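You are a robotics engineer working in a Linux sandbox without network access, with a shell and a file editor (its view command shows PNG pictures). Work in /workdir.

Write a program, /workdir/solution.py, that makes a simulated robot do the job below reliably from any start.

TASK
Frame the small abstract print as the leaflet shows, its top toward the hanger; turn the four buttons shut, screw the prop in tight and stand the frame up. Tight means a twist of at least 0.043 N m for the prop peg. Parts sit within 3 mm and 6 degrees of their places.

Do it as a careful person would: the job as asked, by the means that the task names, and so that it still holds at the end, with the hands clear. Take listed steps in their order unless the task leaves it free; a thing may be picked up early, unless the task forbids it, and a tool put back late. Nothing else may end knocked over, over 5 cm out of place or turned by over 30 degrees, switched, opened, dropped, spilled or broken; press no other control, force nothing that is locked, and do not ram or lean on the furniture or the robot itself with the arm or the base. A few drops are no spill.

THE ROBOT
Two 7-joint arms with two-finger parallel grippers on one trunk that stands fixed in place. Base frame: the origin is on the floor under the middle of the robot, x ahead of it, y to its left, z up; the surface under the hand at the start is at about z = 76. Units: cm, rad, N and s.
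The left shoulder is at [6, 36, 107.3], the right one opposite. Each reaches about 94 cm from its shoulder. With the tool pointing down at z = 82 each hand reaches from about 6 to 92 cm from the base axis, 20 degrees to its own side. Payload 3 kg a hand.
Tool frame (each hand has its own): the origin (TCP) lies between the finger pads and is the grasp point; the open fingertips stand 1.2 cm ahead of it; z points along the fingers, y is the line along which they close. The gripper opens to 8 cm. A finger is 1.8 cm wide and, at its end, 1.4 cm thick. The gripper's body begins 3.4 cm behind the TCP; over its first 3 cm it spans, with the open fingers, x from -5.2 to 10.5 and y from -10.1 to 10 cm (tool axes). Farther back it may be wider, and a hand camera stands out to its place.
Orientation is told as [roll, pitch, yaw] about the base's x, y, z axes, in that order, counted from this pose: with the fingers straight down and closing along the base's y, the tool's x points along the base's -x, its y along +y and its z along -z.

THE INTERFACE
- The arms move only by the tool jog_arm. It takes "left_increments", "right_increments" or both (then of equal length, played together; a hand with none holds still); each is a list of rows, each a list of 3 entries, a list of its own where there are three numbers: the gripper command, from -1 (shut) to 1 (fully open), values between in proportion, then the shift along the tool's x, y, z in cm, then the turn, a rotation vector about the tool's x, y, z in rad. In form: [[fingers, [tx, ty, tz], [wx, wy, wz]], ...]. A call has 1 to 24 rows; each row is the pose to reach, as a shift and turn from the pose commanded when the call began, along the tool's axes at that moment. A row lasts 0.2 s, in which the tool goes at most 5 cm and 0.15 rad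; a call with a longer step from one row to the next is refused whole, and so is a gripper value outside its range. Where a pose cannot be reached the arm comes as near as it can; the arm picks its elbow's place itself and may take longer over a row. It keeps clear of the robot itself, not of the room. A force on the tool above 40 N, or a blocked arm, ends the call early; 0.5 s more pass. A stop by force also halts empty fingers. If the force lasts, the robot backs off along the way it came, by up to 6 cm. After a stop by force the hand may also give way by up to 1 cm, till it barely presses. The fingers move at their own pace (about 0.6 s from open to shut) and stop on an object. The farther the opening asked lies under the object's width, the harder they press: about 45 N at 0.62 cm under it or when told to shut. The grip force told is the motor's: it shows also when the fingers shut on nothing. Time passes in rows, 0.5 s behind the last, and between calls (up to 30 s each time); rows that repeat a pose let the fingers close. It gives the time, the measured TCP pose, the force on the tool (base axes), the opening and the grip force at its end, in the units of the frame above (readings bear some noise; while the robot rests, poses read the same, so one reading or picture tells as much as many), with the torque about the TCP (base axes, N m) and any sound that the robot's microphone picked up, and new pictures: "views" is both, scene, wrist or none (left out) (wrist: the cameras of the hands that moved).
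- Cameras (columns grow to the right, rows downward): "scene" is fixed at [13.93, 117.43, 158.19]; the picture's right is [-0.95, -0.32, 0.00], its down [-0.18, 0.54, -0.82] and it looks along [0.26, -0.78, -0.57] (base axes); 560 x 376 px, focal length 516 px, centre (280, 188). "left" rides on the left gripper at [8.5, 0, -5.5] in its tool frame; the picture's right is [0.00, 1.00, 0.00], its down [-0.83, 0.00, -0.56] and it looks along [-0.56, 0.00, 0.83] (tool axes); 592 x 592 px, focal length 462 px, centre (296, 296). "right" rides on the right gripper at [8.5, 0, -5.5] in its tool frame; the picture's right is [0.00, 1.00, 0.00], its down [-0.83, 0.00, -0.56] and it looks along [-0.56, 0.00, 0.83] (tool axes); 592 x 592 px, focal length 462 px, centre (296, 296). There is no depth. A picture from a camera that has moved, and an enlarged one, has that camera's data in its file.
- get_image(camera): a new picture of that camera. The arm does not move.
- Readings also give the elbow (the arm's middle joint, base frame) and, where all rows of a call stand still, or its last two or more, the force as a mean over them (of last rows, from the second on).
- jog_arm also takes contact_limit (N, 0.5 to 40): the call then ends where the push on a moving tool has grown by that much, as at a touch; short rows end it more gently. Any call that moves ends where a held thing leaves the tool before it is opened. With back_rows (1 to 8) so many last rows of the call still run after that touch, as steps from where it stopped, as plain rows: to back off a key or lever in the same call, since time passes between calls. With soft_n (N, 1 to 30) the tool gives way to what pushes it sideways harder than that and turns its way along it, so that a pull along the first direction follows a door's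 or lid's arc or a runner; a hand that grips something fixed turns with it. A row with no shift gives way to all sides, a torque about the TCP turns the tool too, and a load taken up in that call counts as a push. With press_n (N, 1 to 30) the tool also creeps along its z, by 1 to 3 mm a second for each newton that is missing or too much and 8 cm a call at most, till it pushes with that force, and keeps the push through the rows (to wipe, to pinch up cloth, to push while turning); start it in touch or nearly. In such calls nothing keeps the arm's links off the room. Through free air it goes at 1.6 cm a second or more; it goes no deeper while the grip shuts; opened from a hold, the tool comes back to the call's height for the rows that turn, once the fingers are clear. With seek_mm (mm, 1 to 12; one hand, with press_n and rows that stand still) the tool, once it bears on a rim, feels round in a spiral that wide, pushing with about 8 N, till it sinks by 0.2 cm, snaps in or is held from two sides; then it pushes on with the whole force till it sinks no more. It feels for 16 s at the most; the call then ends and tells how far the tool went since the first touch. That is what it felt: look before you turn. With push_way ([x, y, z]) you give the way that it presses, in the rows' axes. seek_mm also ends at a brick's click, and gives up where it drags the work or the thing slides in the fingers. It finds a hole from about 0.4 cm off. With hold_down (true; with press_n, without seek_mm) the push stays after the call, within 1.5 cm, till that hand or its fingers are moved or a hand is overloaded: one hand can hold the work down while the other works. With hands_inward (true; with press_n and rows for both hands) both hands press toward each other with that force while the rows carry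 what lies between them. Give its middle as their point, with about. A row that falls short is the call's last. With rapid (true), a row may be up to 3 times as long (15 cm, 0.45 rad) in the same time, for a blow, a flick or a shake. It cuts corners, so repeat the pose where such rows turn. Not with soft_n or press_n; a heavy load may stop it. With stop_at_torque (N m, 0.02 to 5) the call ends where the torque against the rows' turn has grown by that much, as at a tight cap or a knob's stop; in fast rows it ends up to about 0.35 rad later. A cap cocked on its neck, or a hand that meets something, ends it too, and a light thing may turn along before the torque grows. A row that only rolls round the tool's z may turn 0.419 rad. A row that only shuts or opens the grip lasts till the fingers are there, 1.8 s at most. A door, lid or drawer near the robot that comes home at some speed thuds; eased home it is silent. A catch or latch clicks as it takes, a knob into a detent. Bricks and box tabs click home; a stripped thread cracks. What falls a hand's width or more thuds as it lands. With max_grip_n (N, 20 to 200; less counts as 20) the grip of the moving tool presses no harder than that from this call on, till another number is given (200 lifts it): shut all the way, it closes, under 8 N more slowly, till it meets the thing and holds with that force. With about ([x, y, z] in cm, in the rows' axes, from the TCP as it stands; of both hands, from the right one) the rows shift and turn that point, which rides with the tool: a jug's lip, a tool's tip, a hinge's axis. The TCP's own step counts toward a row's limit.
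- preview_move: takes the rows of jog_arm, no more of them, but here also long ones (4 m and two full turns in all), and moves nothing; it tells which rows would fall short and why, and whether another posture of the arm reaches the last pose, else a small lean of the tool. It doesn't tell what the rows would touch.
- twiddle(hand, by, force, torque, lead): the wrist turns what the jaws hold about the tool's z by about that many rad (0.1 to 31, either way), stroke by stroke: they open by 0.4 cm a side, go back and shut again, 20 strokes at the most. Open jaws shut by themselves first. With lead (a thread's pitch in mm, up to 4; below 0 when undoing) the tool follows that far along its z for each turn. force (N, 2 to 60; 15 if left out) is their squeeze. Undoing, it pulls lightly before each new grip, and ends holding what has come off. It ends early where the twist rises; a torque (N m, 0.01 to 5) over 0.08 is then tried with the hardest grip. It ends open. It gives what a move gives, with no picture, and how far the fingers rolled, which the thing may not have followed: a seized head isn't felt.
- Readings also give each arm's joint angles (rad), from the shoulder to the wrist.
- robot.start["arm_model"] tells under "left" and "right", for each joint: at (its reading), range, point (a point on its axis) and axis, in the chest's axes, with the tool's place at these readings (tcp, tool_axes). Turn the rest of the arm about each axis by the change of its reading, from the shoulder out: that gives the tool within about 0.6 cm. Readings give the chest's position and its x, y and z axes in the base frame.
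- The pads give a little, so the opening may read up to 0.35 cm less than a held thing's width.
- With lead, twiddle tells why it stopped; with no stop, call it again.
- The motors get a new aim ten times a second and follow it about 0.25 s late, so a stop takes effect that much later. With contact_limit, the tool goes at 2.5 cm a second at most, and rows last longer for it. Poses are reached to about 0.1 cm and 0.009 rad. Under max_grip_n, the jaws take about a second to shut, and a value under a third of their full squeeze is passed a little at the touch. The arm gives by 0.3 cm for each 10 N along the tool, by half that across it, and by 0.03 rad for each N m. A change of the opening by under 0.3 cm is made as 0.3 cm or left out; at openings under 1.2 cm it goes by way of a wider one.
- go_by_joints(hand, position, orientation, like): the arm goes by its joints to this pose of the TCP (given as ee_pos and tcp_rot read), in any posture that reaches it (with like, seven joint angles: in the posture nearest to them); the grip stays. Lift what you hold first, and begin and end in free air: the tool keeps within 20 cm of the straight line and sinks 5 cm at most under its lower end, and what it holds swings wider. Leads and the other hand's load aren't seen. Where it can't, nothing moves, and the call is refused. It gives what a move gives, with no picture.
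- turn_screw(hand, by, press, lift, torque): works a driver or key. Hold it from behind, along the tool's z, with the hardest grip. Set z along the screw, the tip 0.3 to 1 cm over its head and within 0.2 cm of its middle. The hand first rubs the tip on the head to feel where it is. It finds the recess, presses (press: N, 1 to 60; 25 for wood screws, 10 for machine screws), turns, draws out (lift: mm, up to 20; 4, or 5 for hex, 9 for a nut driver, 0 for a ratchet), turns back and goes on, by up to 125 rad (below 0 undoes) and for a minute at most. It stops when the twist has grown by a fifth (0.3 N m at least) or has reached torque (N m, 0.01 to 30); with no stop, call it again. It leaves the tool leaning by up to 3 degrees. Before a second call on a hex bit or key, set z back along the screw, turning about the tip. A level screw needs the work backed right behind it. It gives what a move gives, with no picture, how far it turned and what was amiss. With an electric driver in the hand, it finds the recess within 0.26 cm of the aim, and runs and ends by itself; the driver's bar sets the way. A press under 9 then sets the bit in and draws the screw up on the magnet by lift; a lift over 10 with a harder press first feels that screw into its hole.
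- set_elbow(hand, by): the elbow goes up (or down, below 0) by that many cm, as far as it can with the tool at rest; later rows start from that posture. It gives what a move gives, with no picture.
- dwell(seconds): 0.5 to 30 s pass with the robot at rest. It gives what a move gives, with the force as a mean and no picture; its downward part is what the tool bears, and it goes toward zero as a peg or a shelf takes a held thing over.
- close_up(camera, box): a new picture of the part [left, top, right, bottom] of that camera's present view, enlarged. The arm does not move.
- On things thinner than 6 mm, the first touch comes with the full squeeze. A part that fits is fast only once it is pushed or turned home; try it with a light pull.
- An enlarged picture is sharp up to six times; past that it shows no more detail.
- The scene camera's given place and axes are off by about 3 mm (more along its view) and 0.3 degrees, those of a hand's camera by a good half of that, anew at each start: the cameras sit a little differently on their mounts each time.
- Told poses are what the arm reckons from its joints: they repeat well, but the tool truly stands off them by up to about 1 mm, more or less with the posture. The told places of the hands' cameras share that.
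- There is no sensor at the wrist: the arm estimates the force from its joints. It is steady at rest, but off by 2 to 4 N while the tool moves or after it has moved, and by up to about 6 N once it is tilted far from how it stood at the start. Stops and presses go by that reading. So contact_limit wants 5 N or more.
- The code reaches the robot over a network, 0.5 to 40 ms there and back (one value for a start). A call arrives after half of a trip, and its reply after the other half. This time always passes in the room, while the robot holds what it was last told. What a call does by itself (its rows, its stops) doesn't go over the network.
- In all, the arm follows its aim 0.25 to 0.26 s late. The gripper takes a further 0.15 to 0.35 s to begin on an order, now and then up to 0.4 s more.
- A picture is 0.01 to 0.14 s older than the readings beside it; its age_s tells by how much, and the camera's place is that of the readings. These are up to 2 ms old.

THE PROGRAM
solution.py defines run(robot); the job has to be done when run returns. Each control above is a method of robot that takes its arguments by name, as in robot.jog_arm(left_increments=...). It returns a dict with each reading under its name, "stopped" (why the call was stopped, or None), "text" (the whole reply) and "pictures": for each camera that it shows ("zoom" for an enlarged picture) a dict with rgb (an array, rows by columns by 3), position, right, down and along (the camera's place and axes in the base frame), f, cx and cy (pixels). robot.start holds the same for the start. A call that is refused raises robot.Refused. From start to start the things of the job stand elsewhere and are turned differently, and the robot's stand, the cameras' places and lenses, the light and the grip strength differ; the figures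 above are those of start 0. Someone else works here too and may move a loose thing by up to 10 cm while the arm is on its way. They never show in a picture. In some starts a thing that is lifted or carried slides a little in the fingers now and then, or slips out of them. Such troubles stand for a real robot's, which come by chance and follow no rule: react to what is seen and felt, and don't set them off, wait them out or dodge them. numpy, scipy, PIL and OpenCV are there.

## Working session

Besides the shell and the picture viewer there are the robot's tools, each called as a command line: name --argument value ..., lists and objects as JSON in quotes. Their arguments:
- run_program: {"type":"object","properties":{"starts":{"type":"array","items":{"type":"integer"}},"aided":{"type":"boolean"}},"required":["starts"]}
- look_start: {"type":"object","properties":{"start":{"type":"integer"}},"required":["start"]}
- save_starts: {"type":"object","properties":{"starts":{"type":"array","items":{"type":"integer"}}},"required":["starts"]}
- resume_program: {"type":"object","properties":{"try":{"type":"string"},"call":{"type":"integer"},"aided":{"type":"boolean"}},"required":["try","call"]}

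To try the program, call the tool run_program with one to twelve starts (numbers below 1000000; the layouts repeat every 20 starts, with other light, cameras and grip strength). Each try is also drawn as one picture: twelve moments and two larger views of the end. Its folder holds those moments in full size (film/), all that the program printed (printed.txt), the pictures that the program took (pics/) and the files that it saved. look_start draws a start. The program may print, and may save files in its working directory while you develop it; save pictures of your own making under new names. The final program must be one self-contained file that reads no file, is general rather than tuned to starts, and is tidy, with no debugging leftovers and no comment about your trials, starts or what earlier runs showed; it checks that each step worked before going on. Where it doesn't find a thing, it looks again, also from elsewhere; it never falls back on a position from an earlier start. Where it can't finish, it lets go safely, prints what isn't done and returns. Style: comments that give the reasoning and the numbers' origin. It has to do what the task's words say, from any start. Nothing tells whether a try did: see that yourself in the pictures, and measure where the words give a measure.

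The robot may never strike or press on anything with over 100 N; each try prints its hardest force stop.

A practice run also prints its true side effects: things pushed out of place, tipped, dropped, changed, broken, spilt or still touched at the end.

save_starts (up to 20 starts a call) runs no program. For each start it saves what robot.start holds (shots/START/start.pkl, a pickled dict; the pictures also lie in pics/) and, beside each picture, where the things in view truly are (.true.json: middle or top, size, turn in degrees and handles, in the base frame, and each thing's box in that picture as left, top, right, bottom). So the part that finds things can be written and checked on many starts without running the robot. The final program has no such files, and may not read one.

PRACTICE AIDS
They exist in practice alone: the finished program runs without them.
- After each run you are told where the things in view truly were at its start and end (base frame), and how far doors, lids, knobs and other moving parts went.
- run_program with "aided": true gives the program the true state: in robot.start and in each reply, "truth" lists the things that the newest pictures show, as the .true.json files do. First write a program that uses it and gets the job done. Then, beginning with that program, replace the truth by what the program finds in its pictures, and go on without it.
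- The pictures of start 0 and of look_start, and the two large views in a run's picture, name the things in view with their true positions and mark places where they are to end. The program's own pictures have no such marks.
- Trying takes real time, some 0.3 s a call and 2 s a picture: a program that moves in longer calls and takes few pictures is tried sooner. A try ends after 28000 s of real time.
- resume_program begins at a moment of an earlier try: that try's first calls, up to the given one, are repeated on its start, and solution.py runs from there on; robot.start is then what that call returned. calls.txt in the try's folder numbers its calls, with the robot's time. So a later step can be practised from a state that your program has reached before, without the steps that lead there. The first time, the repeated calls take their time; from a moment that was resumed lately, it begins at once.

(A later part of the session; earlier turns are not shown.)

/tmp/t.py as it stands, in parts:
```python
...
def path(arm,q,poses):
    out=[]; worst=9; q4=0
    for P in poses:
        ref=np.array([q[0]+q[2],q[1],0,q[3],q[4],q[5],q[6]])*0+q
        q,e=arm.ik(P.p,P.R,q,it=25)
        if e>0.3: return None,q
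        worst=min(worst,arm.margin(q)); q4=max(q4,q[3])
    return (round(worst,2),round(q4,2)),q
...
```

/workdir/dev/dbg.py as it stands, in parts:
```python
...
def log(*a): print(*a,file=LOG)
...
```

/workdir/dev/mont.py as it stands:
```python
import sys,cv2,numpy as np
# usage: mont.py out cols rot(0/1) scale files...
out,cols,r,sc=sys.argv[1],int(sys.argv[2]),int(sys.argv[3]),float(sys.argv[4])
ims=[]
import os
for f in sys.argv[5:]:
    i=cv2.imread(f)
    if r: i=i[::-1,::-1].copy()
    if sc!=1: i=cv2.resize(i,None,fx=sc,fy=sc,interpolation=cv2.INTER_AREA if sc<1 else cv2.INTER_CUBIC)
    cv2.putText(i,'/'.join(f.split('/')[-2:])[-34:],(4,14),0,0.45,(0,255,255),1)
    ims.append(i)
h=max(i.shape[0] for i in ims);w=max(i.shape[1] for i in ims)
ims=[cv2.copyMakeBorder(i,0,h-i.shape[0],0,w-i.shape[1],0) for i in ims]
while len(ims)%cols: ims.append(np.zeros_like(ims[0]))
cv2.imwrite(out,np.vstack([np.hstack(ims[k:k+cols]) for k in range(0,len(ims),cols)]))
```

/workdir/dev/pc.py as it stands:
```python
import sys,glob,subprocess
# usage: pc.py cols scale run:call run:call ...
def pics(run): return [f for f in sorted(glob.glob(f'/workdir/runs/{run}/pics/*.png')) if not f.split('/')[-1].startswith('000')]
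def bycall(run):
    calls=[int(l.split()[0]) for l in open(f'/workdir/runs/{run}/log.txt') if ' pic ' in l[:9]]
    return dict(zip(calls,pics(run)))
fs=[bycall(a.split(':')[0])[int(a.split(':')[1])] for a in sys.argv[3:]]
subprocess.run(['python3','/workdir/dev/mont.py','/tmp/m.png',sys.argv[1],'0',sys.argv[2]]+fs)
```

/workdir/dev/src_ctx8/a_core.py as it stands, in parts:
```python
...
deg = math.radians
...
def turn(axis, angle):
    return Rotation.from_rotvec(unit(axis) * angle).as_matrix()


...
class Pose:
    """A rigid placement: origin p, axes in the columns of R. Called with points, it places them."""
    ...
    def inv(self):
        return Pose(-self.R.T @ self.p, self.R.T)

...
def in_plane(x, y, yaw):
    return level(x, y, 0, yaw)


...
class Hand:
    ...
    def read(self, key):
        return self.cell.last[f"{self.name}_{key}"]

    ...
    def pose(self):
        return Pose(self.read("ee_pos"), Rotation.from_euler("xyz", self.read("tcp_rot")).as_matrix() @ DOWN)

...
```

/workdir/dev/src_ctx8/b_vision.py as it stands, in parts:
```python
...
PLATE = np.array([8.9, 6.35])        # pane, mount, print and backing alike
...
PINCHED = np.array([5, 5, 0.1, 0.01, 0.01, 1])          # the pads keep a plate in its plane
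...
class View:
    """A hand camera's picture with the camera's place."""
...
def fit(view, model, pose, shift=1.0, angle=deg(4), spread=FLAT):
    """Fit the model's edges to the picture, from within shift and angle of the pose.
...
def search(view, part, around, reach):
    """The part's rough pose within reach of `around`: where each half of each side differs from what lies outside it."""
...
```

View /tmp/m.png

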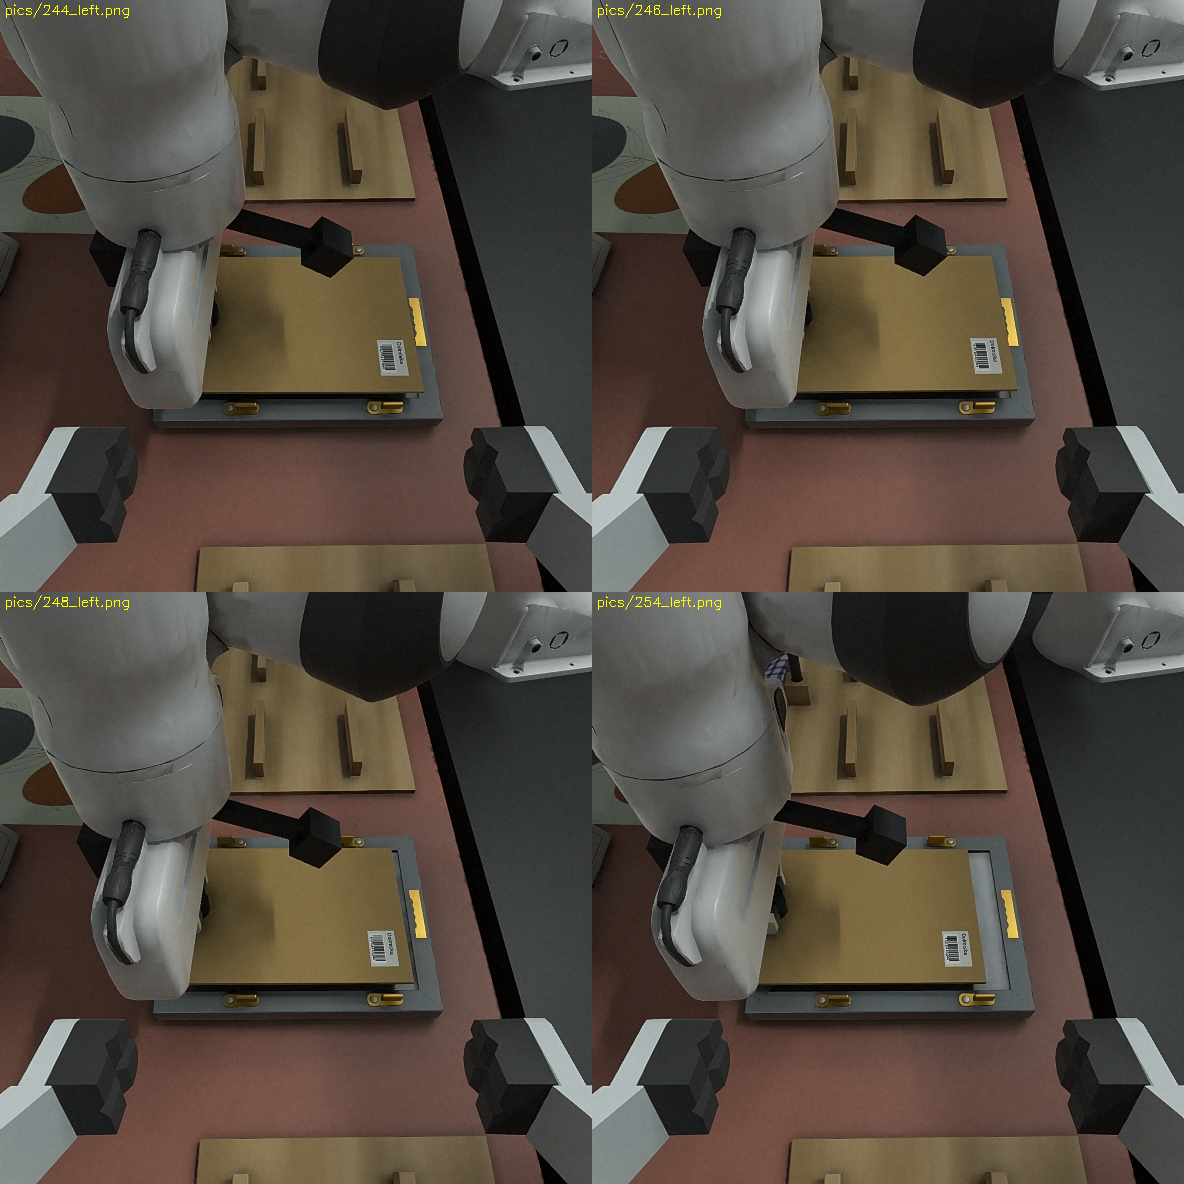

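```bash
cd /workdir && ls dev runs | head -150; cat runs/061_start73/pics/246_left.json
```

```text
dev:
b.sh
base.py
d1.py
d2.py
d20.py
d21.py
d22.py
d23.py
d3.py
d30.py
d31.py
d32.py
d33.py
d4.py
d5.py
d6.py
d7.py
d8.py
data.py
dbg.py
e1.py
e2.py
e3.py
e4.py
e5.py
ed.py
k30.py
k31.py
k32.py
k33.py
kin.py
last.sh
lay.png
layouts.pkl
lint.py
m.png
meas.py
mont.py
ov.py
pc.py
pinchstat.py
pv.py
sm.sh
src_ctx3
src_ctx4
src_ctx5
src_ctx6
src_ctx7
src_ctx8
t1.py
t2.py
t3.py
t4.py
t5.py
t6.py
v1.py

runs:
002_start0
003_start0
004_start0
005_start0
006_start9
007_start9
008_start0
009_start9
010_start14
010_start8
010_start9
011_start13
011_start14
011_start17
011_start19
011_start5
011_start9
012_start14
013_start14
014_start0
015_start0
016_start0
017_start0
018_start0
019_start0
020_start0
020_start13
021_start5
022_start5
023_start5
024_start5
025_start5
026_start5
027_start0
028_start17
028_start4
028_start9
029_start4
030_start4
031_start4
032_start0
033_start0
034_start17
034_start4
034_start9
035_start17
035_start2
035_start4
035_start9
036_start1
036_start17
036_start3
036_start4
036_start5
036_start9
037_start10
037_start11
037_start6
037_start7
037_start8
037_start9
038_start11
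039_start20
039_start32
039_start33
039_start34
039_start35
039_start36
039_start38
039_start39
040_start20
040_start29
040_start32
040_start34
040_start35
040_start37
040_start38
040_start39
041_start29
042_start37
043_start39
043_start47
043_start49
043_start50
043_start51
043_start52
043_start57
043_start58
044_start39
045_start52
046_start39
{"position": [35.11, 27.56, 111.17], "right": [-0.9998, 0.0204, 0.001], "down": [0.0168, 0.8486, -0.5287], "along": [-0.0117, -0.5286, -0.8488], "f": 462.2, "cx": 296.0, "cy": 296.0, "age_s": 0.035}
```

```bash
cd /workdir && cat > dev/ih.py <<'EOF'
# offline bench of in-hand fits
import sys,glob,json,re,pickle,os
import numpy as np
from PIL import Image
ns={}
exec(''.join(open(f).read() for f in sorted(glob.glob('/workdir/src/*.py'))),globals())
def pics(run): return [f for f in sorted(glob.glob(f'{run}/pics/*.png')) if not f.split('/')[-1].startswith('000')]
def load(f):
    d=json.load(open(f[:-4]+'.json')); d['rgb']=np.array(Image.open(f).convert('RGB')); return View(d,Pose([0,0,0]))
def cases(runs):
    for run in runs:
        if not os.path.exists(run+'/log.txt'): continue
        L=open(run+'/log.txt').read().split('\n')
        idx=[i for i,l in enumerate(L) if ' pic ' in l[:9]]
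        P=pics(run)
        if len(P)!=len(idx): continue
        for i,f in zip(idx,P):
            if 'in_hand' not in L[i]: continue
            m=re.match(r'\s*fit (\w+) \[(.*?)\] (\S+) d \[(.*?)\] \[(.*?)\] \[(.*?)\]',L[i+1])
            if not m: continue
            g=lambda k:np.array(m.group(k).split(),float)
            yield run.split('/')[-1],int(L[i].split()[0]),f,m.group(1),g(2),float(m.group(3)),g(4),g(6),'line_up' in L[i]
TILT={'cool_edges':42,'plain_edges':42,'mount_edges':9,'backing_edges':5}
if __name__=='__main__':
    C=list(cases(sorted(glob.glob('/workdir/runs/04[3-9]*')+glob.glob('/workdir/runs/0[56]*'))))
    pickle.dump(C,open('/tmp/ih.pkl','wb'))
    print(len(C))
    import collections
    print(collections.Counter((c[3],c[8]) for c in C))
    for c in C:
        if c[8] and (np.abs(c[6][:2]).max()>0.3): print(c[0],c[1],c[3],c[6],c[7])
    for name in TILT:
        H=np.array([c[7] for c in C if c[3]==name and c[8]])
        print(name,'end',np.percentile(H[:,:2].max(1),[0,5,25,50]).round(2),'ends sum',np.percentile(H[:,:2].sum(1),[0,5,25,50]).round(2),'side',np.percentile(H[:,2:].max(1),[0,5,25,50]).round(2))
EOF
python3 dev/ih.py; nproc
```

```text
231
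Counter({('backing_edges', True): 43, ('mount_edges', True): 38, ('cool_edges', True): 33, ('plain_edges', True): 26, ('cool_edges', False): 24, ('mount_edges', False): 24, ('plain_edges', False): 22, ('backing_edges', False): 21})
043_start49 170 backing_edges [-0.81 -0.02  0.13] [0.67 0.33 1.   0.62]
043_start49 172 backing_edges [ 0.78 -0.05 -0.01] [0.   1.   1.   0.75]
043_start57 169 backing_edges [-0.82 -0.05 -0.01] [0.   0.5  1.   0.88]
043_start57 171 backing_edges [ 0.8   0.02 -0.  ] [0.33 1.   1.   0.75]
051_start53 164 backing_edges [-0.9  0.  -0. ] [0.   0.5  1.   0.75]
051_start53 166 backing_edges [ 0.91 -0.01  0.  ] [0.   1.   0.88 0.75]
060_start61 181 backing_edges [-0.87 -0.04 -0.01] [0.   0.5  1.   0.88]
060_start61 183 backing_edges [0.85 0.02 0.04] [0.17 1.   0.88 0.88]
061_start73 208 backing_edges [-0.83 -0.   -0.01] [0.   0.5  1.   0.88]
061_start73 210 backing_edges [ 0.74  0.   -0.02] [0.   1.   1.   0.88]
061_start73 212 backing_edges [-0.85 -0.04 -0.06] [0.67 0.5  1.   0.88]
061_start73 214 backing_edges [-1.02  0.33 -0.01] [0.5  0.5  1.   0.88]
061_start73 216 backing_edges [-0.93 -0.05 -0.01] [0.17 0.5  0.88 0.75]
cool_edges end [0.5  0.67 0.67 0.67] ends sum [0.83 1.   1.17 1.17] side [1. 1. 1. 1.]
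plain_edges end [1. 1. 1. 1.] ends sum [2. 2. 2. 2.] side [1. 1. 1. 1.]
mount_edges end [0.6 0.6 0.8 0.9] ends sum [1.   1.09 1.4  1.5 ] side [0.71 0.71 0.79 0.79]
backing_edges end [0.5  0.5  0.83 1.  ] ends sum [0.5  0.5  0.83 1.  ] side [0.88 0.88 0.88 1.  ]
2
```

```bash
cd /workdir && cat > dev/ih2.py <<'EOF'
exec(open('/workdir/dev/ih.py').read().split("if __name__")[0])
C=pickle.load(open('/tmp/ih.pkl','rb'))
rng=np.random.default_rng(0)
old_back=backing_edges
def back2(eye):
    return [p for p in old_back(eye) if not (p[0][0]<-PLATE[0]+0.1 and abs(p[0][1])<2)]
variants={'old':old_back,'gap':back2}
res={k:[] for k in variants}
for c in C:
    if c[3]!='backing_edges': continue
    run,call,f,_,p,yaw,d,h,lu=c
    if lu and abs(d[0])>0.3 and d[0]<0: continue   # the logged pose is the false one
    v=load(f); pose=Pose(p,turn(Z,deg(yaw))@turn(X,deg(5)))
    ref,hits=fit(v,back2,pose,0.4,deg(2),np.array([5,5,0.3,0.01,0.01,1]))
    out=[]
    for k,m in variants.items():
        bad=0
        for t in range(6):
            g=ref*in_plane(rng.uniform(-.5,.5)*(t>0),rng.uniform(-.3,.3)*(t>0),deg(rng.uniform(-1,1))*(t>0))
            for reach in (0.8,2):
                r,hh=fit(v,m,g,reach,deg(5)*reach,PINCHED)
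                bad+=abs((ref.inv()*r).p[0])>0.1
        res[k].append(bad); out.append(bad)
    print(run,call,lu,(pose.inv()*ref).p.round(2),hits.round(2),out)
print({k:sum(v) for k,v in res.items()})
EOF
python3 dev/ih2.py
```

```text
043_start47 170 False [ 0.04 -0.24 -0.23] [0.   1.   1.   0.62] [np.int64(0), np.int64(0)]
043_start47 172 True [ 0.04 -0.21 -0.18] [0.   1.   0.88 0.88] [np.int64(0), np.int64(0)]
043_start49 168 False [-0.25 -0.24 -0.23] [0.   1.   1.   0.62] [np.int64(0), np.int64(0)]
043_start49 172 True [-0.31 -0.3  -0.38] [0.67 1.   1.   0.75] [np.int64(0), np.int64(0)]
043_start49 174 True [-0.23 -0.09 -0.06] [0.   1.   1.   0.62] [np.int64(0), np.int64(0)]
043_start50 166 False [-0.14 -0.16 -0.11] [0.   1.   1.   0.88] [np.int64(0), np.int64(0)]
043_start50 168 True [-0.13 -0.05  0.07] [0.33 0.75 1.   0.75] [np.int64(0), np.int64(0)]
043_start51 171 False [ 0.11 -0.32  0.01] [0.   1.   1.   0.88] [np.int64(0), np.int64(0)]
043_start51 173 True [ 0.06 -0.37 -0.07] [0.33 0.75 0.88 0.62] [np.int64(0), np.int64(0)]
043_start57 165 False [-0.08 -0.24 -0.14] [0.33 1.   1.   0.88] [np.int64(0), np.int64(0)]
043_start57 167 True [-0.1  -0.25 -0.13] [0.   0.75 0.88 0.62] [np.int64(0), np.int64(0)]
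043_start57 171 True [-0.08 -0.24 -0.12] [0.33 1.   1.   0.75] [np.int64(0), np.int64(0)]
043_start57 173 True [-0.1  -0.21 -0.07] [0.   0.75 0.88 0.75] [np.int64(12), np.int64(0)]
043_start58 161 False [-0.05  0.19  0.07] [0.   1.   1.   0.88] [np.int64(0), np.int64(0)]
043_start58 163 True [-0.07  0.21  0.1 ] [0.17 1.   1.   0.88] [np.int64(1), np.int64(0)]
043_start58 165 True [-0.07  0.23  0.12] [0.17 1.   1.   0.75] [np.int64(0), np.int64(0)]
043_start58 167 True [-0.18  0.02 -0.22] [0. 1. 1. 1.] [np.int64(6), np.int64(0)]
051_start42 171 False [ 0.16 -0.14 -0.08] [0.   1.   1.   0.62] [np.int64(0), np.int64(0)]
051_start42 173 True [ 0.15 -0.17 -0.08] [0.   0.75 0.88 0.88] [np.int64(0), np.int64(0)]
051_start43 175 False [-0.02 -0.49 -0.22] [0.5  1.   1.   0.62] [np.int64(0), np.int64(0)]
051_start43 177 True [ 0.13 -0.18  0.25] [0.33 1.   1.   0.88] [np.int64(0), np.int64(0)]
051_start44 164 False [-0.07 -0.2   0.14] [0.5 1.  1.  1. ] [np.int64(0), np.int64(0)]
051_start44 166 True [-0.29 -0.6  -0.54] [0.5  1.   1.   0.88] [np.int64(0), np.int64(0)]
051_start45 174 False [ 0.04 -0.28 -0.03] [0.   1.   1.   0.75] [np.int64(0), np.int64(0)]
051_start45 176 True [ 0.08 -0.25  0.02] [0.   1.   1.   0.88] [np.int64(0), np.int64(0)]
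051_start53 162 False [-0.2   0.35  0.35] [0.   1.   1.   0.88] [np.int64(0), np.int64(0)]
051_start53 166 True [-0.21  0.28  0.24] [0.   1.   0.88 0.88] [np.int64(0), np.int64(0)]
051_start53 168 True [-0.26  0.27  0.23] [0.   0.75 0.88 0.88] [np.int64(0), np.int64(0)]
051_start59 172 False [ 0.07  0.15 -0.27] [0.5 1.  1.  1. ] [np.int64(0), np.int64(0)]
051_start59 174 True [ 0.07  0.24 -0.17] [0.   1.   1.   0.88] [np.int64(0), np.int64(0)]
051_start59 176 True [ 0.05  0.21 -0.22] [0.   0.75 1.   0.88] [np.int64(8), np.int64(0)]
051_start72 162 False [-0.09  0.3  -0.02] [0.   1.   1.   0.62] [np.int64(0), np.int64(0)]
051_start72 164 True [-0.1   0.32 -0.01] [0.   1.   0.88 0.88] [np.int64(0), np.int64(0)]
060_start41 179 False [-0.03 -0.22 -0.03] [0.   1.   1.   0.75] [np.int64(0), np.int64(0)]
060_start41 181 True [-0.07 -0.3  -0.16] [0.33 1.   1.   0.88] [np.int64(2), np.int64(0)]
060_start61 177 False [0.08 0.2  0.2 ] [0.   1.   0.88 0.75] [np.int64(0), np.int64(0)]
060_start61 179 True [0.06 0.17 0.16] [0.   1.   0.88 0.88] [np.int64(0), np.int64(0)]
060_start61 183 True [0.07 0.19 0.2 ] [0.17 1.   0.88 0.88] [np.int64(0), np.int64(0)]
060_start61 185 True [-0.    0.08 -0.  ] [0.   0.75 0.88 0.88] [np.int64(0), np.int64(0)]
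060_start61 187 True [0.03 0.1  0.04] [0.   0.75 0.88 0.88] [np.int64(0), np.int64(0)]
060_start65 185 False [-0.01 -0.    0.17] [0.   1.   1.   0.75] [np.int64(0), np.int64(0)]
060_start65 187 True [-0.04 -0.05  0.11] [0.17 1.   1.   0.88] [np.int64(0), np.int64(0)]
060_start65 189 True [-0.1  -0.15 -0.04] [0.17 1.   1.   0.88] [np.int64(10), np.int64(0)]
060_start69 176 False [-0.09 -0.03  0.16] [0.   1.   1.   0.25] [np.int64(0), np.int64(0)]
060_start69 178 True [-0.15 -0.11  0.05] [0.   0.75 1.   0.75] [np.int64(2), np.int64(0)]
060_start69 180 True [-0.13 -0.15 -0.  ] [0.   1.   1.   0.88] [np.int64(10), np.int64(0)]
060_start69 182 True [-0.14 -0.15 -0.01] [0.   0.75 1.   0.88] [np.int64(0), np.int64(0)]
060_start73 167 False [-0.05 -0.01 -0.05] [0.   1.   1.   0.88] [np.int64(0), np.int64(0)]
060_start73 169 True [-0.1  -0.04 -0.07] [0.   0.75 1.   0.88] [np.int64(1), np.int64(0)]
060_start77 173 False [ 0.11  0.17 -0.01] [0.   1.   1.   0.88] [np.int64(0), np.int64(0)]
060_start77 175 True [ 0.09  0.18 -0.05] [0.   0.75 1.   0.88] [np.int64(8), np.int64(0)]
061_start69 182 False [-0.14 -0.11  0.07] [0.   1.   1.   0.25] [np.int64(0), np.int64(0)]
061_start69 184 True [-0.19 -0.16  0.02] [0.   0.75 1.   0.88] [np.int64(1), np.int64(0)]
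061_start73 204 False [-0.09 -0.07 -0.1 ] [0.   1.   1.   0.88] [np.int64(0), np.int64(0)]
061_start73 206 True [-0.08 -0.02  0.  ] [0.   1.   1.   0.88] [np.int64(0), np.int64(0)]
061_start73 210 True [-0.06 -0.07 -0.08] [0.   1.   1.   0.88] [np.int64(0), np.int64(0)]
{'old': np.int64(61), 'gap': np.int64(0)}
```

```bash
cd /workdir && cat > dev/ih3.py <<'EOF'
exec(open('/workdir/dev/ih.py').read().split("if __name__")[0])
C=pickle.load(open('/tmp/ih.pkl','rb'))
rng=np.random.default_rng(0)
n=0;nb=0
for c in C:
    if c[3]=='backing_edges': continue
    run,call,f,name,p,yaw,d,h,lu=c
    m=globals()[name]
    v=load(f); pose=Pose(p,turn(Z,deg(yaw))@turn(X,deg(TILT[name])))
    ref,hits=fit(v,m,pose,0.5,deg(2),np.array([5,5,0.3,0.02,0.02,1]))
    errs=[]
    for t in range(4):
        g=ref*in_plane(rng.uniform(-.8,.8)*(t>0),rng.uniform(-.6,.6)*(t>0),deg(rng.uniform(-3,3))*(t>0))
        found=[]
        for reach in (0.8,2):
            r,hh=fit(v,m,g,reach,deg(5)*reach,PINCHED)
            end,side=hh.reshape(2,2).max(1)
            if end>=0.3 and side>=0.5: found.append((hh.mean()-0.1*reach,r,hh))
        n+=1
        if not found: errs.append('none'); nb+=1; continue
        b=max(found,key=lambda k:k[0]); e=ref.inv()*b[1]
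        if abs(e.p[0])>0.06 or abs(e.yaw)>deg(0.4) or abs(e.p[1])>0.2: errs.append((e.p.round(2).tolist(),round(math.degrees(e.yaw),1),b[2].round(1).tolist())); nb+=1
    if errs: print(run,call,name,lu,hits.round(2),errs)
print(nb,n)
EOF
time python3 dev/ih3.py
```

```text
043_start50 75 cool_edges True [0.5  0.17 0.75 1.  ] [([0.53, 0.0, 0.01], -0.1, [0.2, 0.5, 0.9, 1.0]), ([0.52, 0.0, 0.01], -0.1, [0.0, 0.7, 0.9, 1.0]), ([0.54, 0.0, 0.01], -0.1, [0.2, 0.5, 0.9, 1.0])]
043_start50 97 mount_edges False [0.6  0.1  0.5  0.64] [([-0.07, 0.02, -0.23], -0.6, [0.7, 0.7, 0.8, 0.7]), ([-0.08, 0.02, -0.24], -0.6, [0.7, 0.7, 0.8, 0.7]), ([-0.06, 0.01, -0.21], -0.6, [0.7, 0.7, 0.9, 0.6]), ([-0.08, 0.02, -0.24], -0.6, [0.7, 0.7, 0.8, 0.7])]
051_start42 132 plain_edges False [1. 0. 0. 1.] [([-0.19, 0.13, 0.32], 0.0, [1.0, 1.0, 1.0, 1.0]), ([-0.19, 0.13, 0.32], 0.0, [1.0, 1.0, 1.0, 1.0]), ([-0.19, 0.13, 0.32], 0.0, [1.0, 0.8, 1.0, 1.0]), ([-0.19, 0.13, 0.33], 0.0, [1.0, 1.0, 1.0, 1.0])]
061_start73 99 cool_edges False [0.5  1.   0.38 1.  ] [([0.03, -0.1, -0.12], -0.8, [0.8, 1.0, 0.8, 1.0]), ([0.03, -0.1, -0.13], -0.8, [0.8, 1.0, 0.8, 1.0]), ([0.04, -0.08, -0.06], -0.8, [0.8, 1.0, 0.8, 1.0]), ([0.03, -0.1, -0.13], -0.8, [0.8, 1.0, 0.8, 1.0])]
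15 668
real	0m49.398s
user	1m31.660s
sys	0m2.798s
```

```bash
cd /workdir && grep -A3 '^7[3-7] ' runs/043_start50/log.txt | cut -c1-170 | head -24; python3 dev/pc.py 2 1 043_start50:75 061_start73:101
```

```text
73 pic right in_hand<hover<lay_in
    fit cool_edges [63.94 -0.03 87.32] -0.34 d [ 0.13 -0.13  0.06] [-0.2  -0.08 -0.07] [1.   0.83 1.   0.88]
    fit cool_edges [63.95 -0.03 87.32] -0.33 d [ 0.14 -0.13  0.06] [-0.21 -0.07 -0.07] [1.   0.83 1.   0.88]
      T pane [63.6, 0.4, 83.2] -90.0 42 [78.8, 87.5]
74 l jog line_up<lay_in [63.73  5.12 87.44] F [ 0.6  0.6 -0.9] w 0.24 q [0.0, 0.6, 0.4, 1.9, 1.1, 0.7, -0.6] 
75 pic right in_hand<line_up<lay_in
    fit cool_edges [63.83  0.16 83.24] -0.15 d [-0.01  0.04  0.02] [-0.3   0.42 -0.27] [0.5  0.33 0.88 1.  ]
    fit cool_edges [63.83  0.16 83.24] -0.15 d [-0.01  0.04  0.02] [-0.3   0.41 -0.27] [0.5  0.33 0.88 1.  ]
      T pane [63.6, 0.1, 81.4] -90.0 42 [77.0, 85.7]
76 l jog lay_in<put_pane [63.75  4.78 85.63] F [ 0.4  0.4 -0.2] w 0.24 q [0.0, 0.6, 0.4, 1.9, 1.1, 0.6, -0.6] 
      T pane [63.6, 0.2, 81.1] -90.0 40 [77.0, 85.3]
77 l jog lay_in<put_pane [63.76  4.78 85.67] F [ 0.4  0.7 -0.2] w 1.46 q [0.0, 0.6, 0.4, 1.9, 1.1, 0.6, -0.6] 
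      T frame [63.6, 1.2, 77.1] 90.0 0 [76.0, 78.3]
      T pane [63.5, 1.2, 77.1] -90.0 0 [77.0, 77.3]
78 l jog lay_in<put_pane [63.74  5.2  80.94] F [-0.1 -0.8  1.3] w 5.51 q [0.4, 0.7, 0.1, 1.9, 0.6, 0.5, -0.0] 
```

View /tmp/m.png

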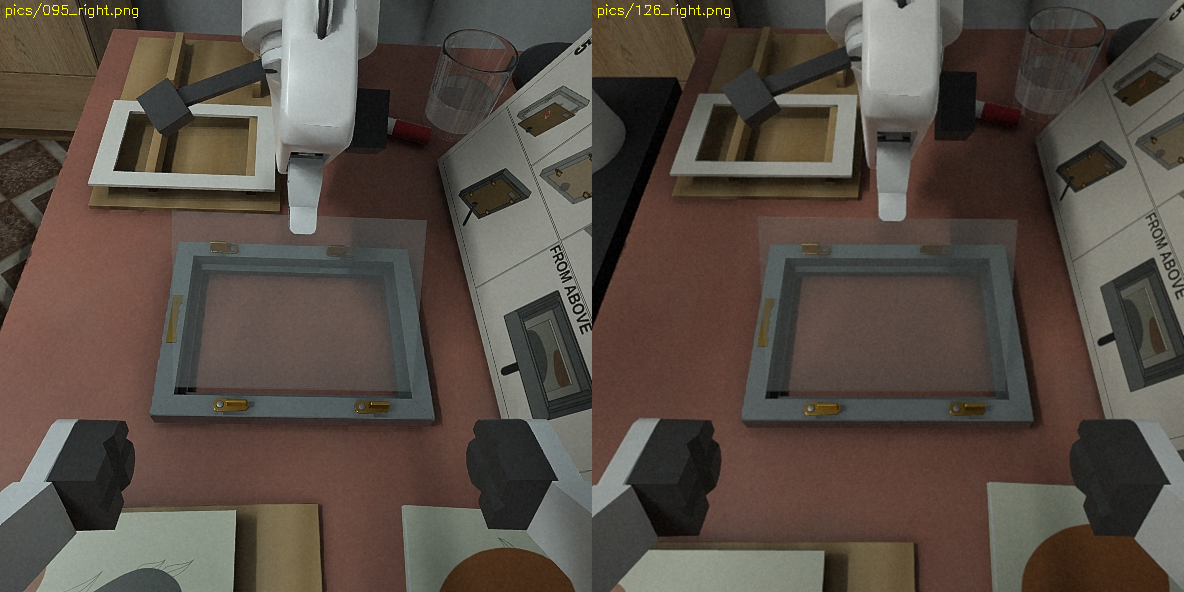

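```bash
cd /workdir && awk '/pick_by_edge/{f=1} /put_print/{f=0; exit} f' runs/061_start73/log.txt | sed 's/  */ /g' | sed 's/ q \[.*\]//' | cut -c1-150 | head -130
```

```text
60 l jog unwind<pick_by_edge [ 34.92 11.99 116.65] F [-0.4 -0.9 -0.7] w 3.02 
61 l go_ unwind<pick_by_edge [ 34.97 12.04 116.62] F [-2.5 -0.4 -0.2] w 3.02 
62 l jog look_down<measure [ 33.03 39.49 104.64] F [-1.9 1.2 -1.8] w 3.02 
63 pic left look_down<measure<measure_plate
 fit cool_edges [32.29 48.55 78.9 ] -0.74 d [-0. 0.01 0. ] [-0. -0. -0.18] [1. 1. 1. 1.]
64 l jog pinch_up<pick_by_edge [32.37 55.91 81.63] F [ 1.4 -2.2 -0.7] w 3.02 
65 l jog pinch_up<pick_by_edge [32.37 54.18 79.12] F [-0.4 -1.8 0.5] w 3.02 
66 l jog pinch_up<pick_by_edge [32.34 54.16 79.29] F [ 0.3 -1.3 5.9] w 1.95 
 T pane [32.2, 46.7, 78.7] -90.0 0 [78.6, 78.9]
67 l jog pinch_up<pick_by_edge [32.29 51.91 86.35] F [ 1.6 -1.9 -1.9] w 0.0 
68 l jog pinch_up<pick_by_edge [32.34 51.93 91.36] F [-0.5 -1.3 -1.6] w 0.0 
69 l jog pick_by_edge<put_pane [32.34 51.92 91.36] F [-0.3 -1.3 -1.8] w 3.0 
70 l jog pick_by_edge<put_pane [32.34 54.19 93.38] F [ 1.3 -1.3 -2.9] w 3.0 
71 l jog pick_by_edge<put_pane [ 32.34 54.13 103.37] F [-0.6 -0.9 -0.5] w 3.0 
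72 l jog unwind<pick_by_edge [ 34.92 11.99 116.65] F [-1.4 0.8 -1.2] w 3.0 
73 l go_ unwind<pick_by_edge [ 34.95 11.96 116.62] F [-1.4 1.3 -0.3] w 3.0 
74 l jog look_down<measure [ 33.02 39.52 104.72] F [-1.1 0.4 -0.5] w 3.0 
75 pic left look_down<measure<measure_plate
 fit cool_edges [32.31 48.31 78.9 ] -0.36 d [ 0.02 -0.24 0. ] [ 0. -0. 0.38] [1. 1. 0.38 0. ]
76 l jog find<measure [ 31.06 48.58 119.2 ] F [-0.3 -0.7 -0.7] w 8.0 
77 pic left find<measure<measure_plate
 fit cool_edges [32.2 46.79 79.23] -0.33 d [-0.06 -0.02 0.33] [ 0.04 -0.07 0.41] [1. 1. 1. 1.]
 fit cool_edges [32.18 46.79 79.41] -0.32 d [-0.08 -0.01 -0.09] [-0. 0.01 0.42] [1. 1. 1. 1.]
 fit cool_edges [32.21 46.79 79.21] -0.35 d [-0.06 -0.02 0.91] [ 0.06 -0.08 0.39] [1. 1. 1. 1.]
78 l jog look_down<measure [ 32.93 37.69 104.68] F [-1.5 -1.3 -1.2] w 8.0 
79 pic left look_down<measure<measure_plate
 fit cool_edges [32.31 46.74 78.9 ] -0.40 d [ 0.11 -0.04 0. ] [-0. -0. -0.07] [1. 1. 1. 1.]
80 l jog draw<pick_by_edge [32.36 47.74 80.77] F [ 0.4 -0.5 -0.3] w 7.5 
 T pane [32.2, 48.4, 78.7] -90.0 0 [78.6, 78.9]
81 l jog draw<pick_by_edge [32.37 49.5 80.15] F [-0.5 -3.5 6.3] w 7.5 
82 l jog draw<pick_by_edge [32.31 49.57 87.89] F [ 0.5 -0.5 -1.7] w 7.5 
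83 l jog unwind<pick_by_edge [ 34.99 12. 116.63] F [-1.5 0.2 -0.8] w 7.5 
84 l go_ unwind<pick_by_edge [ 34.94 11.97 116.62] F [-2.3 1.5 -2.2] w 7.5 
85 l jog look_down<measure [ 33. 37.7 104.68] F [ 0.8 -0.6 -1.1] w 7.5 
86 pic left look_down<measure<measure_plate
 fit cool_edges [32.38 47.19 78.9 ] -0.33 d [0.06 0.44 0. ] [-0. -0. 0.07] [1. 1. 0. 0.]
87 l jog find<measure [ 31.04 46.72 119.23] F [ 0.2 0.4 -3.4] w 8.0 
88 pic left find<measure<measure_plate
 fit cool_edges [32.23 48.48 79.73] -0.34 d [-0.1 -0.26 0.83] [-0.11 -0.08 0.06] [1. 1. 1. 1.]
 fit cool_edges [32.22 48.48 79.79] -0.35 d [-0.1 -0.26 0.29] [-0.11 -0.07 0.05] [1. 1. 1. 1.]
 fit cool_edges [32.23 48.48 79.72] -0.33 d [-0.1 -0.26 1.42] [-0.11 -0.07 0.07] [1. 1. 1. 1.]
89 l jog look_down<measure [ 32.95 39.39 104.66] F [-0.8 -1.4 -1.4] w 8.0 
90 pic left look_down<measure<measure_plate
 fit cool_edges [32.38 48.54 78.9 ] -0.38 d [0.15 0.05 0. ] [-0. -0. -0.05] [1. 1. 1. 1.]
91 l jog pinch_up<pick_by_edge [32.4 55.83 81.65] F [ 0.4 -0.1 0.4] w 2.92 
92 l jog pinch_up<pick_by_edge [32.42 54.19 79.16] F [ 1.2 -0.8 -0.3] w 2.92 
93 l jog pinch_up<pick_by_edge [32.44 54.2 79.3 ] F [1.2 1.6 3.3] w 1.97 
 T pane [32.3, 46.4, 81.5] -90.0 42 [77.2, 85.9]
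94 l jog pinch_up<pick_by_edge [32.47 51.89 86.32] F [-0.3 0.5 -1.2] w 0.23 
 T pane [32.2, 46.6, 86.4] -90.0 44 [81.9, 90.9]
95 l jog pinch_up<pick_by_edge [32.42 51.88 91.37] F [ 0.1 -0.3 -2.9] w 0.23 
96 r jog measure<measure_frame [ 44.47 -6.36 101.2 ] F [-1.8 -1.7 -1.7] w 8.0 
97 pic right measure<measure_frame<watch_frame
 fit frame_edges [44.46 10.06 78.2 ] -0.20 d [-0.09 -0.01 0. ] [ 0. 0. -0.1] [1. 1. 1. 1.]
 T pane [44.2, 8.3, 86.2] -90.0 47 [81.5, 91.0]
98 l jog offer_up<lay_in [44.52 13.48 91.53] F [ 0.5 -0.4 -1.6] w 0.23 
99 pic right in_hand<offer_up<lay_in
 fit cool_edges [44.36 8.09 86.89] -1.03 d [-0.13 -0.71 0. ] [ 2.33 -1.85 0.72] [0.5 0.83 0.25 0.88]
 fit cool_edges [44.36 8.09 86.89] -1.01 d [-0.13 -0.71 0. ] [ 2.3 -1.84 0.73] [0.5 0.83 0.25 0.88]
 fit full_frame_edges [44.47 10. 78.2 ] -0.25 d [ 0.01 -0.05 0. ] [-0. 0. -0.05] [1. 1. 0.9 1. ]
 still True [1. 1. 0.9 1. ] [ 0.01 -0.05 0. ] -0.05
 T pane [44.3, 8.7, 82.5] -91.0 45 [77.7, 87.3]
100 l jog line_up<offer_up [44.66 14.1 87.62] F [ 1.2 -0.7 -2.5] w 0.23 
101 pic right in_hand<line_up<offer_up
 fit cool_edges [44.47 8.53 83.13] -0.13 d [ 0.01 -0.04 -0.03] [ 0.95 0.23 -0.24] [0.5 0.67 0.38 1. ]
 fit cool_edges [44.45 7.09 81.77] -0.36 d [-0.01 -2.03 -0.06] [-3.73 -0.14 -0.21] [0.33 0.33 1. 1. ]
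 fit full_frame_edges [44.48 10.01 78.2 ] -0.25 d [ 0.02 -0.05 0. ] [-0. -0. -0.05] [1. 1. 0.9 1. ]
 still True [1. 1. 0.9 1. ] [ 0.02 -0.05 0. ] -0.05
 T frame [44.3, 9.6, 77.1] 91.0 0 [76.0, 78.3]
 T pane [44.4, 8.2, 81.3] -90.0 39 [77.0, 85.6]
102 l jog lay_in<put_pane [44.67 13.97 85.99] F [ 1.7 1.1 -1.4] w 0.23 
 T pane [44.4, 8.3, 80.9] -89.0 37 [77.0, 84.9]
103 l jog lay_in<put_pane [44.7 13.94 85.99] F [ 1.8 1.1 -0.7] w 1.53 
 T pane [44.4, 9.6, 77.1] -89.0 0 [77.0, 77.3]
104 l jog lay_in<put_pane [44.67 13.7 81.01] F [ 1.8 -0.7 0.9] w 5.46 
105 l jog lay_in<put_pane [44.69 14.66 81.01] F [0.4 0.8 0. ] w 5.46 
106 l jog lay_in<put_pane [44.69 14.73 84.93] F [ 0.4 -1.6 -1.7] w 5.46 
107 l jog feel<<genexpr> [48.98 10.02 79.99] F [-0.3 0.4 -0.8] w 7.56 
108 l jog feel<<genexpr> [48.94 10.04 78.52] F [-1.7 1.1 3.4] w 7.56 
 feel 0.07
109 l jog feel<<genexpr> [39.93 10.01 80.08] F [ 0.6 0. -1.2] w 7.56 
110 l jog feel<<genexpr> [39.97 10.09 78.51] F [-0.9 -0.5 1.6] w 7.56 
 feel 0.06
111 l jog settle<put_pane [39.96 10.09 88.35] F [ 0.9 -0.4 -2.2] w 7.56 
112 l jog unwind<put_mount [ 34.97 12.04 116.69] F [ 0.1 2. -0.4] w 7.56 
113 l go_ unwind<put_mount [ 34.96 11.95 116.61] F [-1.6 1.6 1. ] w 7.56 
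114 l jog look_down<measure [ 34.59 32.58 103.93] F [-1.1 0.9 -1.4] w 7.56 
115 pic left look_down<measure<measure_plate
 fit mount_edges [32.12 32.49 78.9 ] -0.60 d [-0.02 -0.05 -0. ] [ 0. 0. -0.05] [1. 1. 1. 1.]
116 l jog put_mount [34.53 37.9 81.19] F [-0.9 1.1 -0.1] w 3.21 
117 l jog put_mount [34.55 37.95 79.65] F [-0.7 -0.3 -0.4] w 3.21 
118 l jog put_mount [34.53 37.95 79.66] F [-0.6 -0.5 -0.8] w 1.66 
 T mount [31.9, 32.4, 84.8] -91.0 0 [84.6, 84.9]
119 l jog put_mount [34.48 37.95 85.68] F [ 0.6 0.4 -1.2] w 1.66 
120 r jog measure<measure_frame [ 44.41 -6.36 101.16] F [-0.5 -0.9 -2.1] w 8.0 
121 pic right measure<measure_frame<watch_frame
 fit frame_edges [44.42 9.67 78.2 ] 0.94 d [-0.04 -0.39 0. ] [0. 0. 1.14] [1. 1. 0.9 1. ]
 T mount [44.2, 9.8, 84.4] -89.0 9 [83.2, 85.6]
122 l jog offer_up<put_mount [46.66 15.25 86.16] F [ 0. 1.1 -1.8] w 1.66 
123 pic right in_hand<offer_up<put_mount
 fit mount_edges [44.38 9.97 84.6 ] 1.02 d [-0.06 0.07 0.06] [-0.52 0.34 -0.1 ] [0.5 0.6 0.86 0.86]
 fit mount_edges [44.38 9.97 84.6 ] 1.01 d [-0.06 0.07 0.06] [-0.52 0.34 -0.11] [0.5 0.6 0.86 0.86]
 fit full_frame_edges [44.44 9.66 78.2 ] 0.92 d [ 0.02 -0.01 0. ] [-0. -0. -0.02] [0.25 0.25 0.5 1. ]
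 still True [0.25 0.25 0.5 1. ] [ 0.02 -0.01 0. ] -0.02
 T mount [44.3, 9.7, 79.8] -89.0 10 [78.6, 81.0]
124 l jog line_up<offer_up [46.71 15.14 81.59] F [ 0.5 0.2 -0.7] w 1.66 
125 pic right in_hand<line_up<offer_up
 fit mount_edges [44.47 9.88 79.96] 1.40 d [0.03 0.01 0.01] [-0.19 0.58 0.23] [0.6 0.6 0.79 0.57]
 fit mount_edges [44.47 9.88 79.96] 1.40 d [0.03 0.01 0.01] [-0.19 0.57 0.23] [0.6 0.6 0.79 0.57]
126 l jog line_up<offer_up [46.65 15.14 81.61] F [-0.4 -1.4 -0.7] w 1.66 
127 pic right in_hand<line_up<offer_up
 fit mount_edges [44.36 9.88 79.96] 0.95 d [-0.02 -0.02 0.01] [-0.01 0.31 -0.02] [0.8 0.6 0.79 0.57]
 fit mount_edges [44.36 9.88 79.96] 0.94 d [-0.02 -0.02 0.01] [-0.01 0.31 -0.02] [0.8 0.6 0.79 0.57]
128 l jog line_up<offer_up [46.71 15.21 81.68] F [-0.3 -0.1 -1.1] w 1.66 
129 pic right in_hand<line_up<offer_up
 fit mount_edges [44.45 9.95 79.97] 1.06 d [-0. -0.01 -0.01] [ 0.04 0.2 -0. ] [0.8 0.6 0.71 0.57]
 fit mount_edges [44.45 9.95 79.98] 1.06 d [-0. -0.01 -0.01] [ 0.04 0.2 -0. ] [0.8 0.6 0.71 0.57]
 fit full_frame_edges [44.42 9.67 78.2 ] 0.95 d [-0. 0. 0.] [0. 0. 0.01] [1. 1. 0.1 1. ]
 still True [1. 1. 0.1 1. ] [-0. 0. 0.] 0.01
 T frame [44.4, 9.3, 77.1] 90.0 0 [76.0, 78.3]
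 T pane [44.5, 9.4, 77.1] -90.0 0 [77.0, 77.3]
 T mount [44.3, 9.3, 78.4] -89.0 7 [77.4, 79.3]
130 l jog put_mount [46.78 14.8 79.91] F [-0.3 -1.7 3.1] w 1.66 
 T mount [44.5, 9.6, 77.9] -90.0 4 [77.3, 78.5]
131 l jog put_mount [46.78 14.81 79.89] F [-0.3 -1. -1.1] w 3.15 
132 l jog put_mount [46.73 14.82 82.72] F [-0.4 0.3 -2. ] w 3.15 
133 l jog feel<<genexpr> [48.92 9.76 80.02] F [-0.6 -0.8 -0.4] w 7.6 
134 l jog feel<<genexpr> [48.92 9.74 79.62] F [-0.4 0.2 0.7] w 7.6 stopped in row 7 (left hand): the force on the tool changed by as much as was asked
 feel 0.87
 T frame [44.9, 9.6, 77.1] 90.0 0 [76.0, 78.3]
```

```bash
cd /workdir && cat > dev/ps2.py <<'EOF'
import glob,re,os
import numpy as np
for run in sorted(glob.glob('runs/04[3-9]*')+glob.glob('runs/0[56]*')):
    if not os.path.exists(run+'/log.txt'): continue
    L=open(run+'/log.txt').read().split('\n')
    out=[]
    for i,l in enumerate(L):
        if 'pinch_up' in l and ' w ' in l:
            w=float(l.split(' w ')[1].split()[0]); out.append('%.2f'%w)
        if 'in_hand' in l and 'line_up' not in l and ('cool_edges' in L[i+1] or 'plain_edges' in L[i+1]):
            m=re.search(r'd \[(.*?)\] \[(.*?)\]',L[i+1]); out.append(L[i+1].split()[1][:4]+' dy %s tilt %s |'%(m.group(1).split()[1],m.group(2).split()[0]))
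    print(run[5:],' '.join(out)[:200])
EOF
python3 dev/ps2.py
```

```text
043_start39 3.02 3.02 2.00 0.67 0.26 0.26 cool dy -0. tilt 0.33 | 3.01 3.01 3.01 1.91 0.64 0.23 0.23
043_start47 3.00 3.00 2.01 0.68 0.27 0.27 cool dy 0.05 tilt 0.37 | 3.08 3.08 3.08 1.98 0.65 0.23 0.23 plai dy 0.12 tilt 0.27 |
043_start49 3.00 3.00 1.85 0.62 0.22 0.22 cool dy -0.84 tilt 1.5 | 3.14 3.14 3.14 1.71 0.56 0.20 0.20 plai dy -0.55 tilt 0.16 |
043_start50 3.03 3.03 2.14 0.71 0.24 0.24 cool dy -0.13 tilt -0.2 | 3.03 3.03 3.03 2.04 0.68 0.24 0.24 plai dy -0.04 tilt 1.08 |
043_start51 2.99 2.99 1.87 0.61 0.24 0.24 cool dy -0.1 tilt 0.32 | 3.16 3.16 3.16 1.84 0.61 0.20 0.20 plai dy -0.03 tilt 0.11 |
043_start52 3.02 3.02 2.04 0.70 0.26 0.25 cool dy 0.07 tilt 0.47 | 3.06 3.06 3.06 1.90 0.64 0.23 0.23
043_start57 3.02 3.02 1.97 0.68 0.27 0.24 cool dy 0.01 tilt 0.29 | 2.97 2.97 2.97 1.92 0.65 0.24 0.24 plai dy 0.04 tilt 0.22 |
043_start58 3.00 3.00 2.05 0.68 0.27 0.27 cool dy 0.17 tilt 0.46 | 2.96 2.96 2.96 1.94 0.65 0.23 0.23 plai dy 0.12 tilt 0.01 |
044_start39 
045_start52 
046_start39 
047_start52 
048_start52 
049_start52 
050_start52 
051_start41 3.01 3.01 1.85 0.63 0.24 0.24 cool dy -0.56 tilt 0.37 | 3.18 3.18 3.18 3.18 1.12 3.04 3.04 3.04 3.04 0.00 2.97 2.97 2.97 2.97 1.89 0.45 0.21 0.21 plai dy 0.01 tilt 0.07 |
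051_start42 3.00 3.00 2.05 0.70 0.25 0.25 cool dy -0.29 tilt 0.52 | 3.05 3.05 3.05 3.05 1.93 0.62 0.20 0.20 plai dy -0.01 tilt 0.07 |
051_start43 3.01 3.01 2.20 0.75 0.26 0.26 cool dy 0.07 tilt 0.02 | 3.06 3.06 3.06 3.06 2.05 0.68 0.24 0.24 plai dy 0.05 tilt -0.05 |
051_start44 3.00 3.00 2.01 0.68 0.23 0.23 cool dy 0.02 tilt 0.36 | 3.04 3.04 3.04 3.04 1.90 0.61 0.23 0.23 plai dy 0.02 tilt 0.26 |
051_start45 3.02 3.02 2.09 0.70 0.26 0.25 cool dy 0.12 tilt 0.38 | 2.99 2.99 2.99 2.99 2.05 0.68 0.23 0.23 plai dy 0.19 tilt 0.45 |
051_start53 3.02 3.02 1.96 0.67 0.25 0.22 cool dy 0.02 tilt -0.28 | 3.08 3.08 3.08 3.08 1.82 0.62 0.20 0.20 plai dy -0.04 tilt -0.12 |
051_start59 3.01 3.01 1.92 0.63 0.24 0.24 cool dy -0.12 tilt 0.52 | 3.13 3.13 3.13 3.13 1.85 0.61 0.20 0.20 plai dy -0.02 tilt 1.03 |
051_start72 3.00 3.00 1.89 0.66 0.24 0.24 cool dy -0.5 tilt 0.51 | 3.09 3.09 3.09 3.09 1.77 0.60 0.21 0.21 plai dy -0.12 tilt 0.12 |
052_start41 
053_start41 
054_start41 
055_start41 
056_start41 
057_start41 
058_start41 
059_start41 
060_start41 3.01 3.01 1.82 0.24 0.24 cool dy 0. tilt 0.23 | 3.46 3.46 3.46 3.46 2.17 0.24 0.21 plai dy 0.07 tilt 0.17 |
060_start61 3.01 3.01 1.94 0.23 0.23 cool dy -0.01 tilt 0.36 | 3.58 3.58 3.58 3.58 2.39 0.23 0.23 plai dy 0.19 tilt 0.28 |
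060_start65 3.01 3.01 1.94 0.24 0.24 cool dy 0.04 tilt 0.11 | 3.61 3.61 3.61 3.61 2.36 0.24 0.23 plai dy -0.29 tilt 0.01 |
060_start69 3.03 3.03 2.07 0.27 0.27 cool dy 0.2 tilt -0.03 | 3.50 3.50 3.50 3.50 2.38 0.24 0.24 plai dy 0.26 tilt -0.16 |
060_start73 3.02 3.02 1.95 0.25 0.25 cool dy -0.01 tilt 0.37 | 3.44 3.44 3.44 3.44 2.10 0.23 0.23 plai dy -0.24 tilt 0.8 |
060_start77 3.00 3.00 1.92 0.22 0.22 cool dy 0.04 tilt 0.02 | 3.44 3.44 3.44 3.44 2.29 0.22 0.22 plai dy 0.09 tilt 0.06 |
061_start69 3.03 3.03 2.11 0.27 0.27 cool dy 0.19 tilt 0.05 | 3.43 3.43 3.43 3.43 2.31 0.24 0.24 plai dy -1. tilt -0.2 |
061_start73 3.02 3.02 1.95 0.00 0.00 2.92 2.92 1.97 0.23 0.23 cool dy -0.71 tilt 2.33 | 3.49 3.49 3.49 3.49 2.23 0.25 0.25 plai dy -0.23 tilt 0.15 |
```

```bash
cd /workdir && ls shots | head -30 | tr '\n' ' '; python3 - <<'EOF'
import json,glob,numpy as np
for s in range(20):
    T={}
    for f in glob.glob(f'/workdir/shots/{s}/pics/*.true.json'):
        d=json.load(open(f))
        for t in (d if isinstance(d,list) else d.get('things',d.get('truth',[]))): T[t['name']]=t
    if 'small pane' not in T: print(s,'no pane',list(T)[:3]); continue
    p=np.array(T['small pane']['centre'])
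    print(s,p.round(0),T['small pane']['yaw'],[(n[:12],(np.array(t['centre'])-p).round(1).tolist(),t.get('size')) for n,t in T.items() if np.hypot(*(np.array(t['centre'])-p)[:2])<27 and t['foot_top_z'][1]>82])
EOF
```

```text
0 1 10 11 12 13 14 15 16 17 18 19 2 3 4 5 6 7 8 9 Traceback (most recent call last):
  File "<stdin>", line 9, in <module>
KeyError: 'foot_top_z'
```

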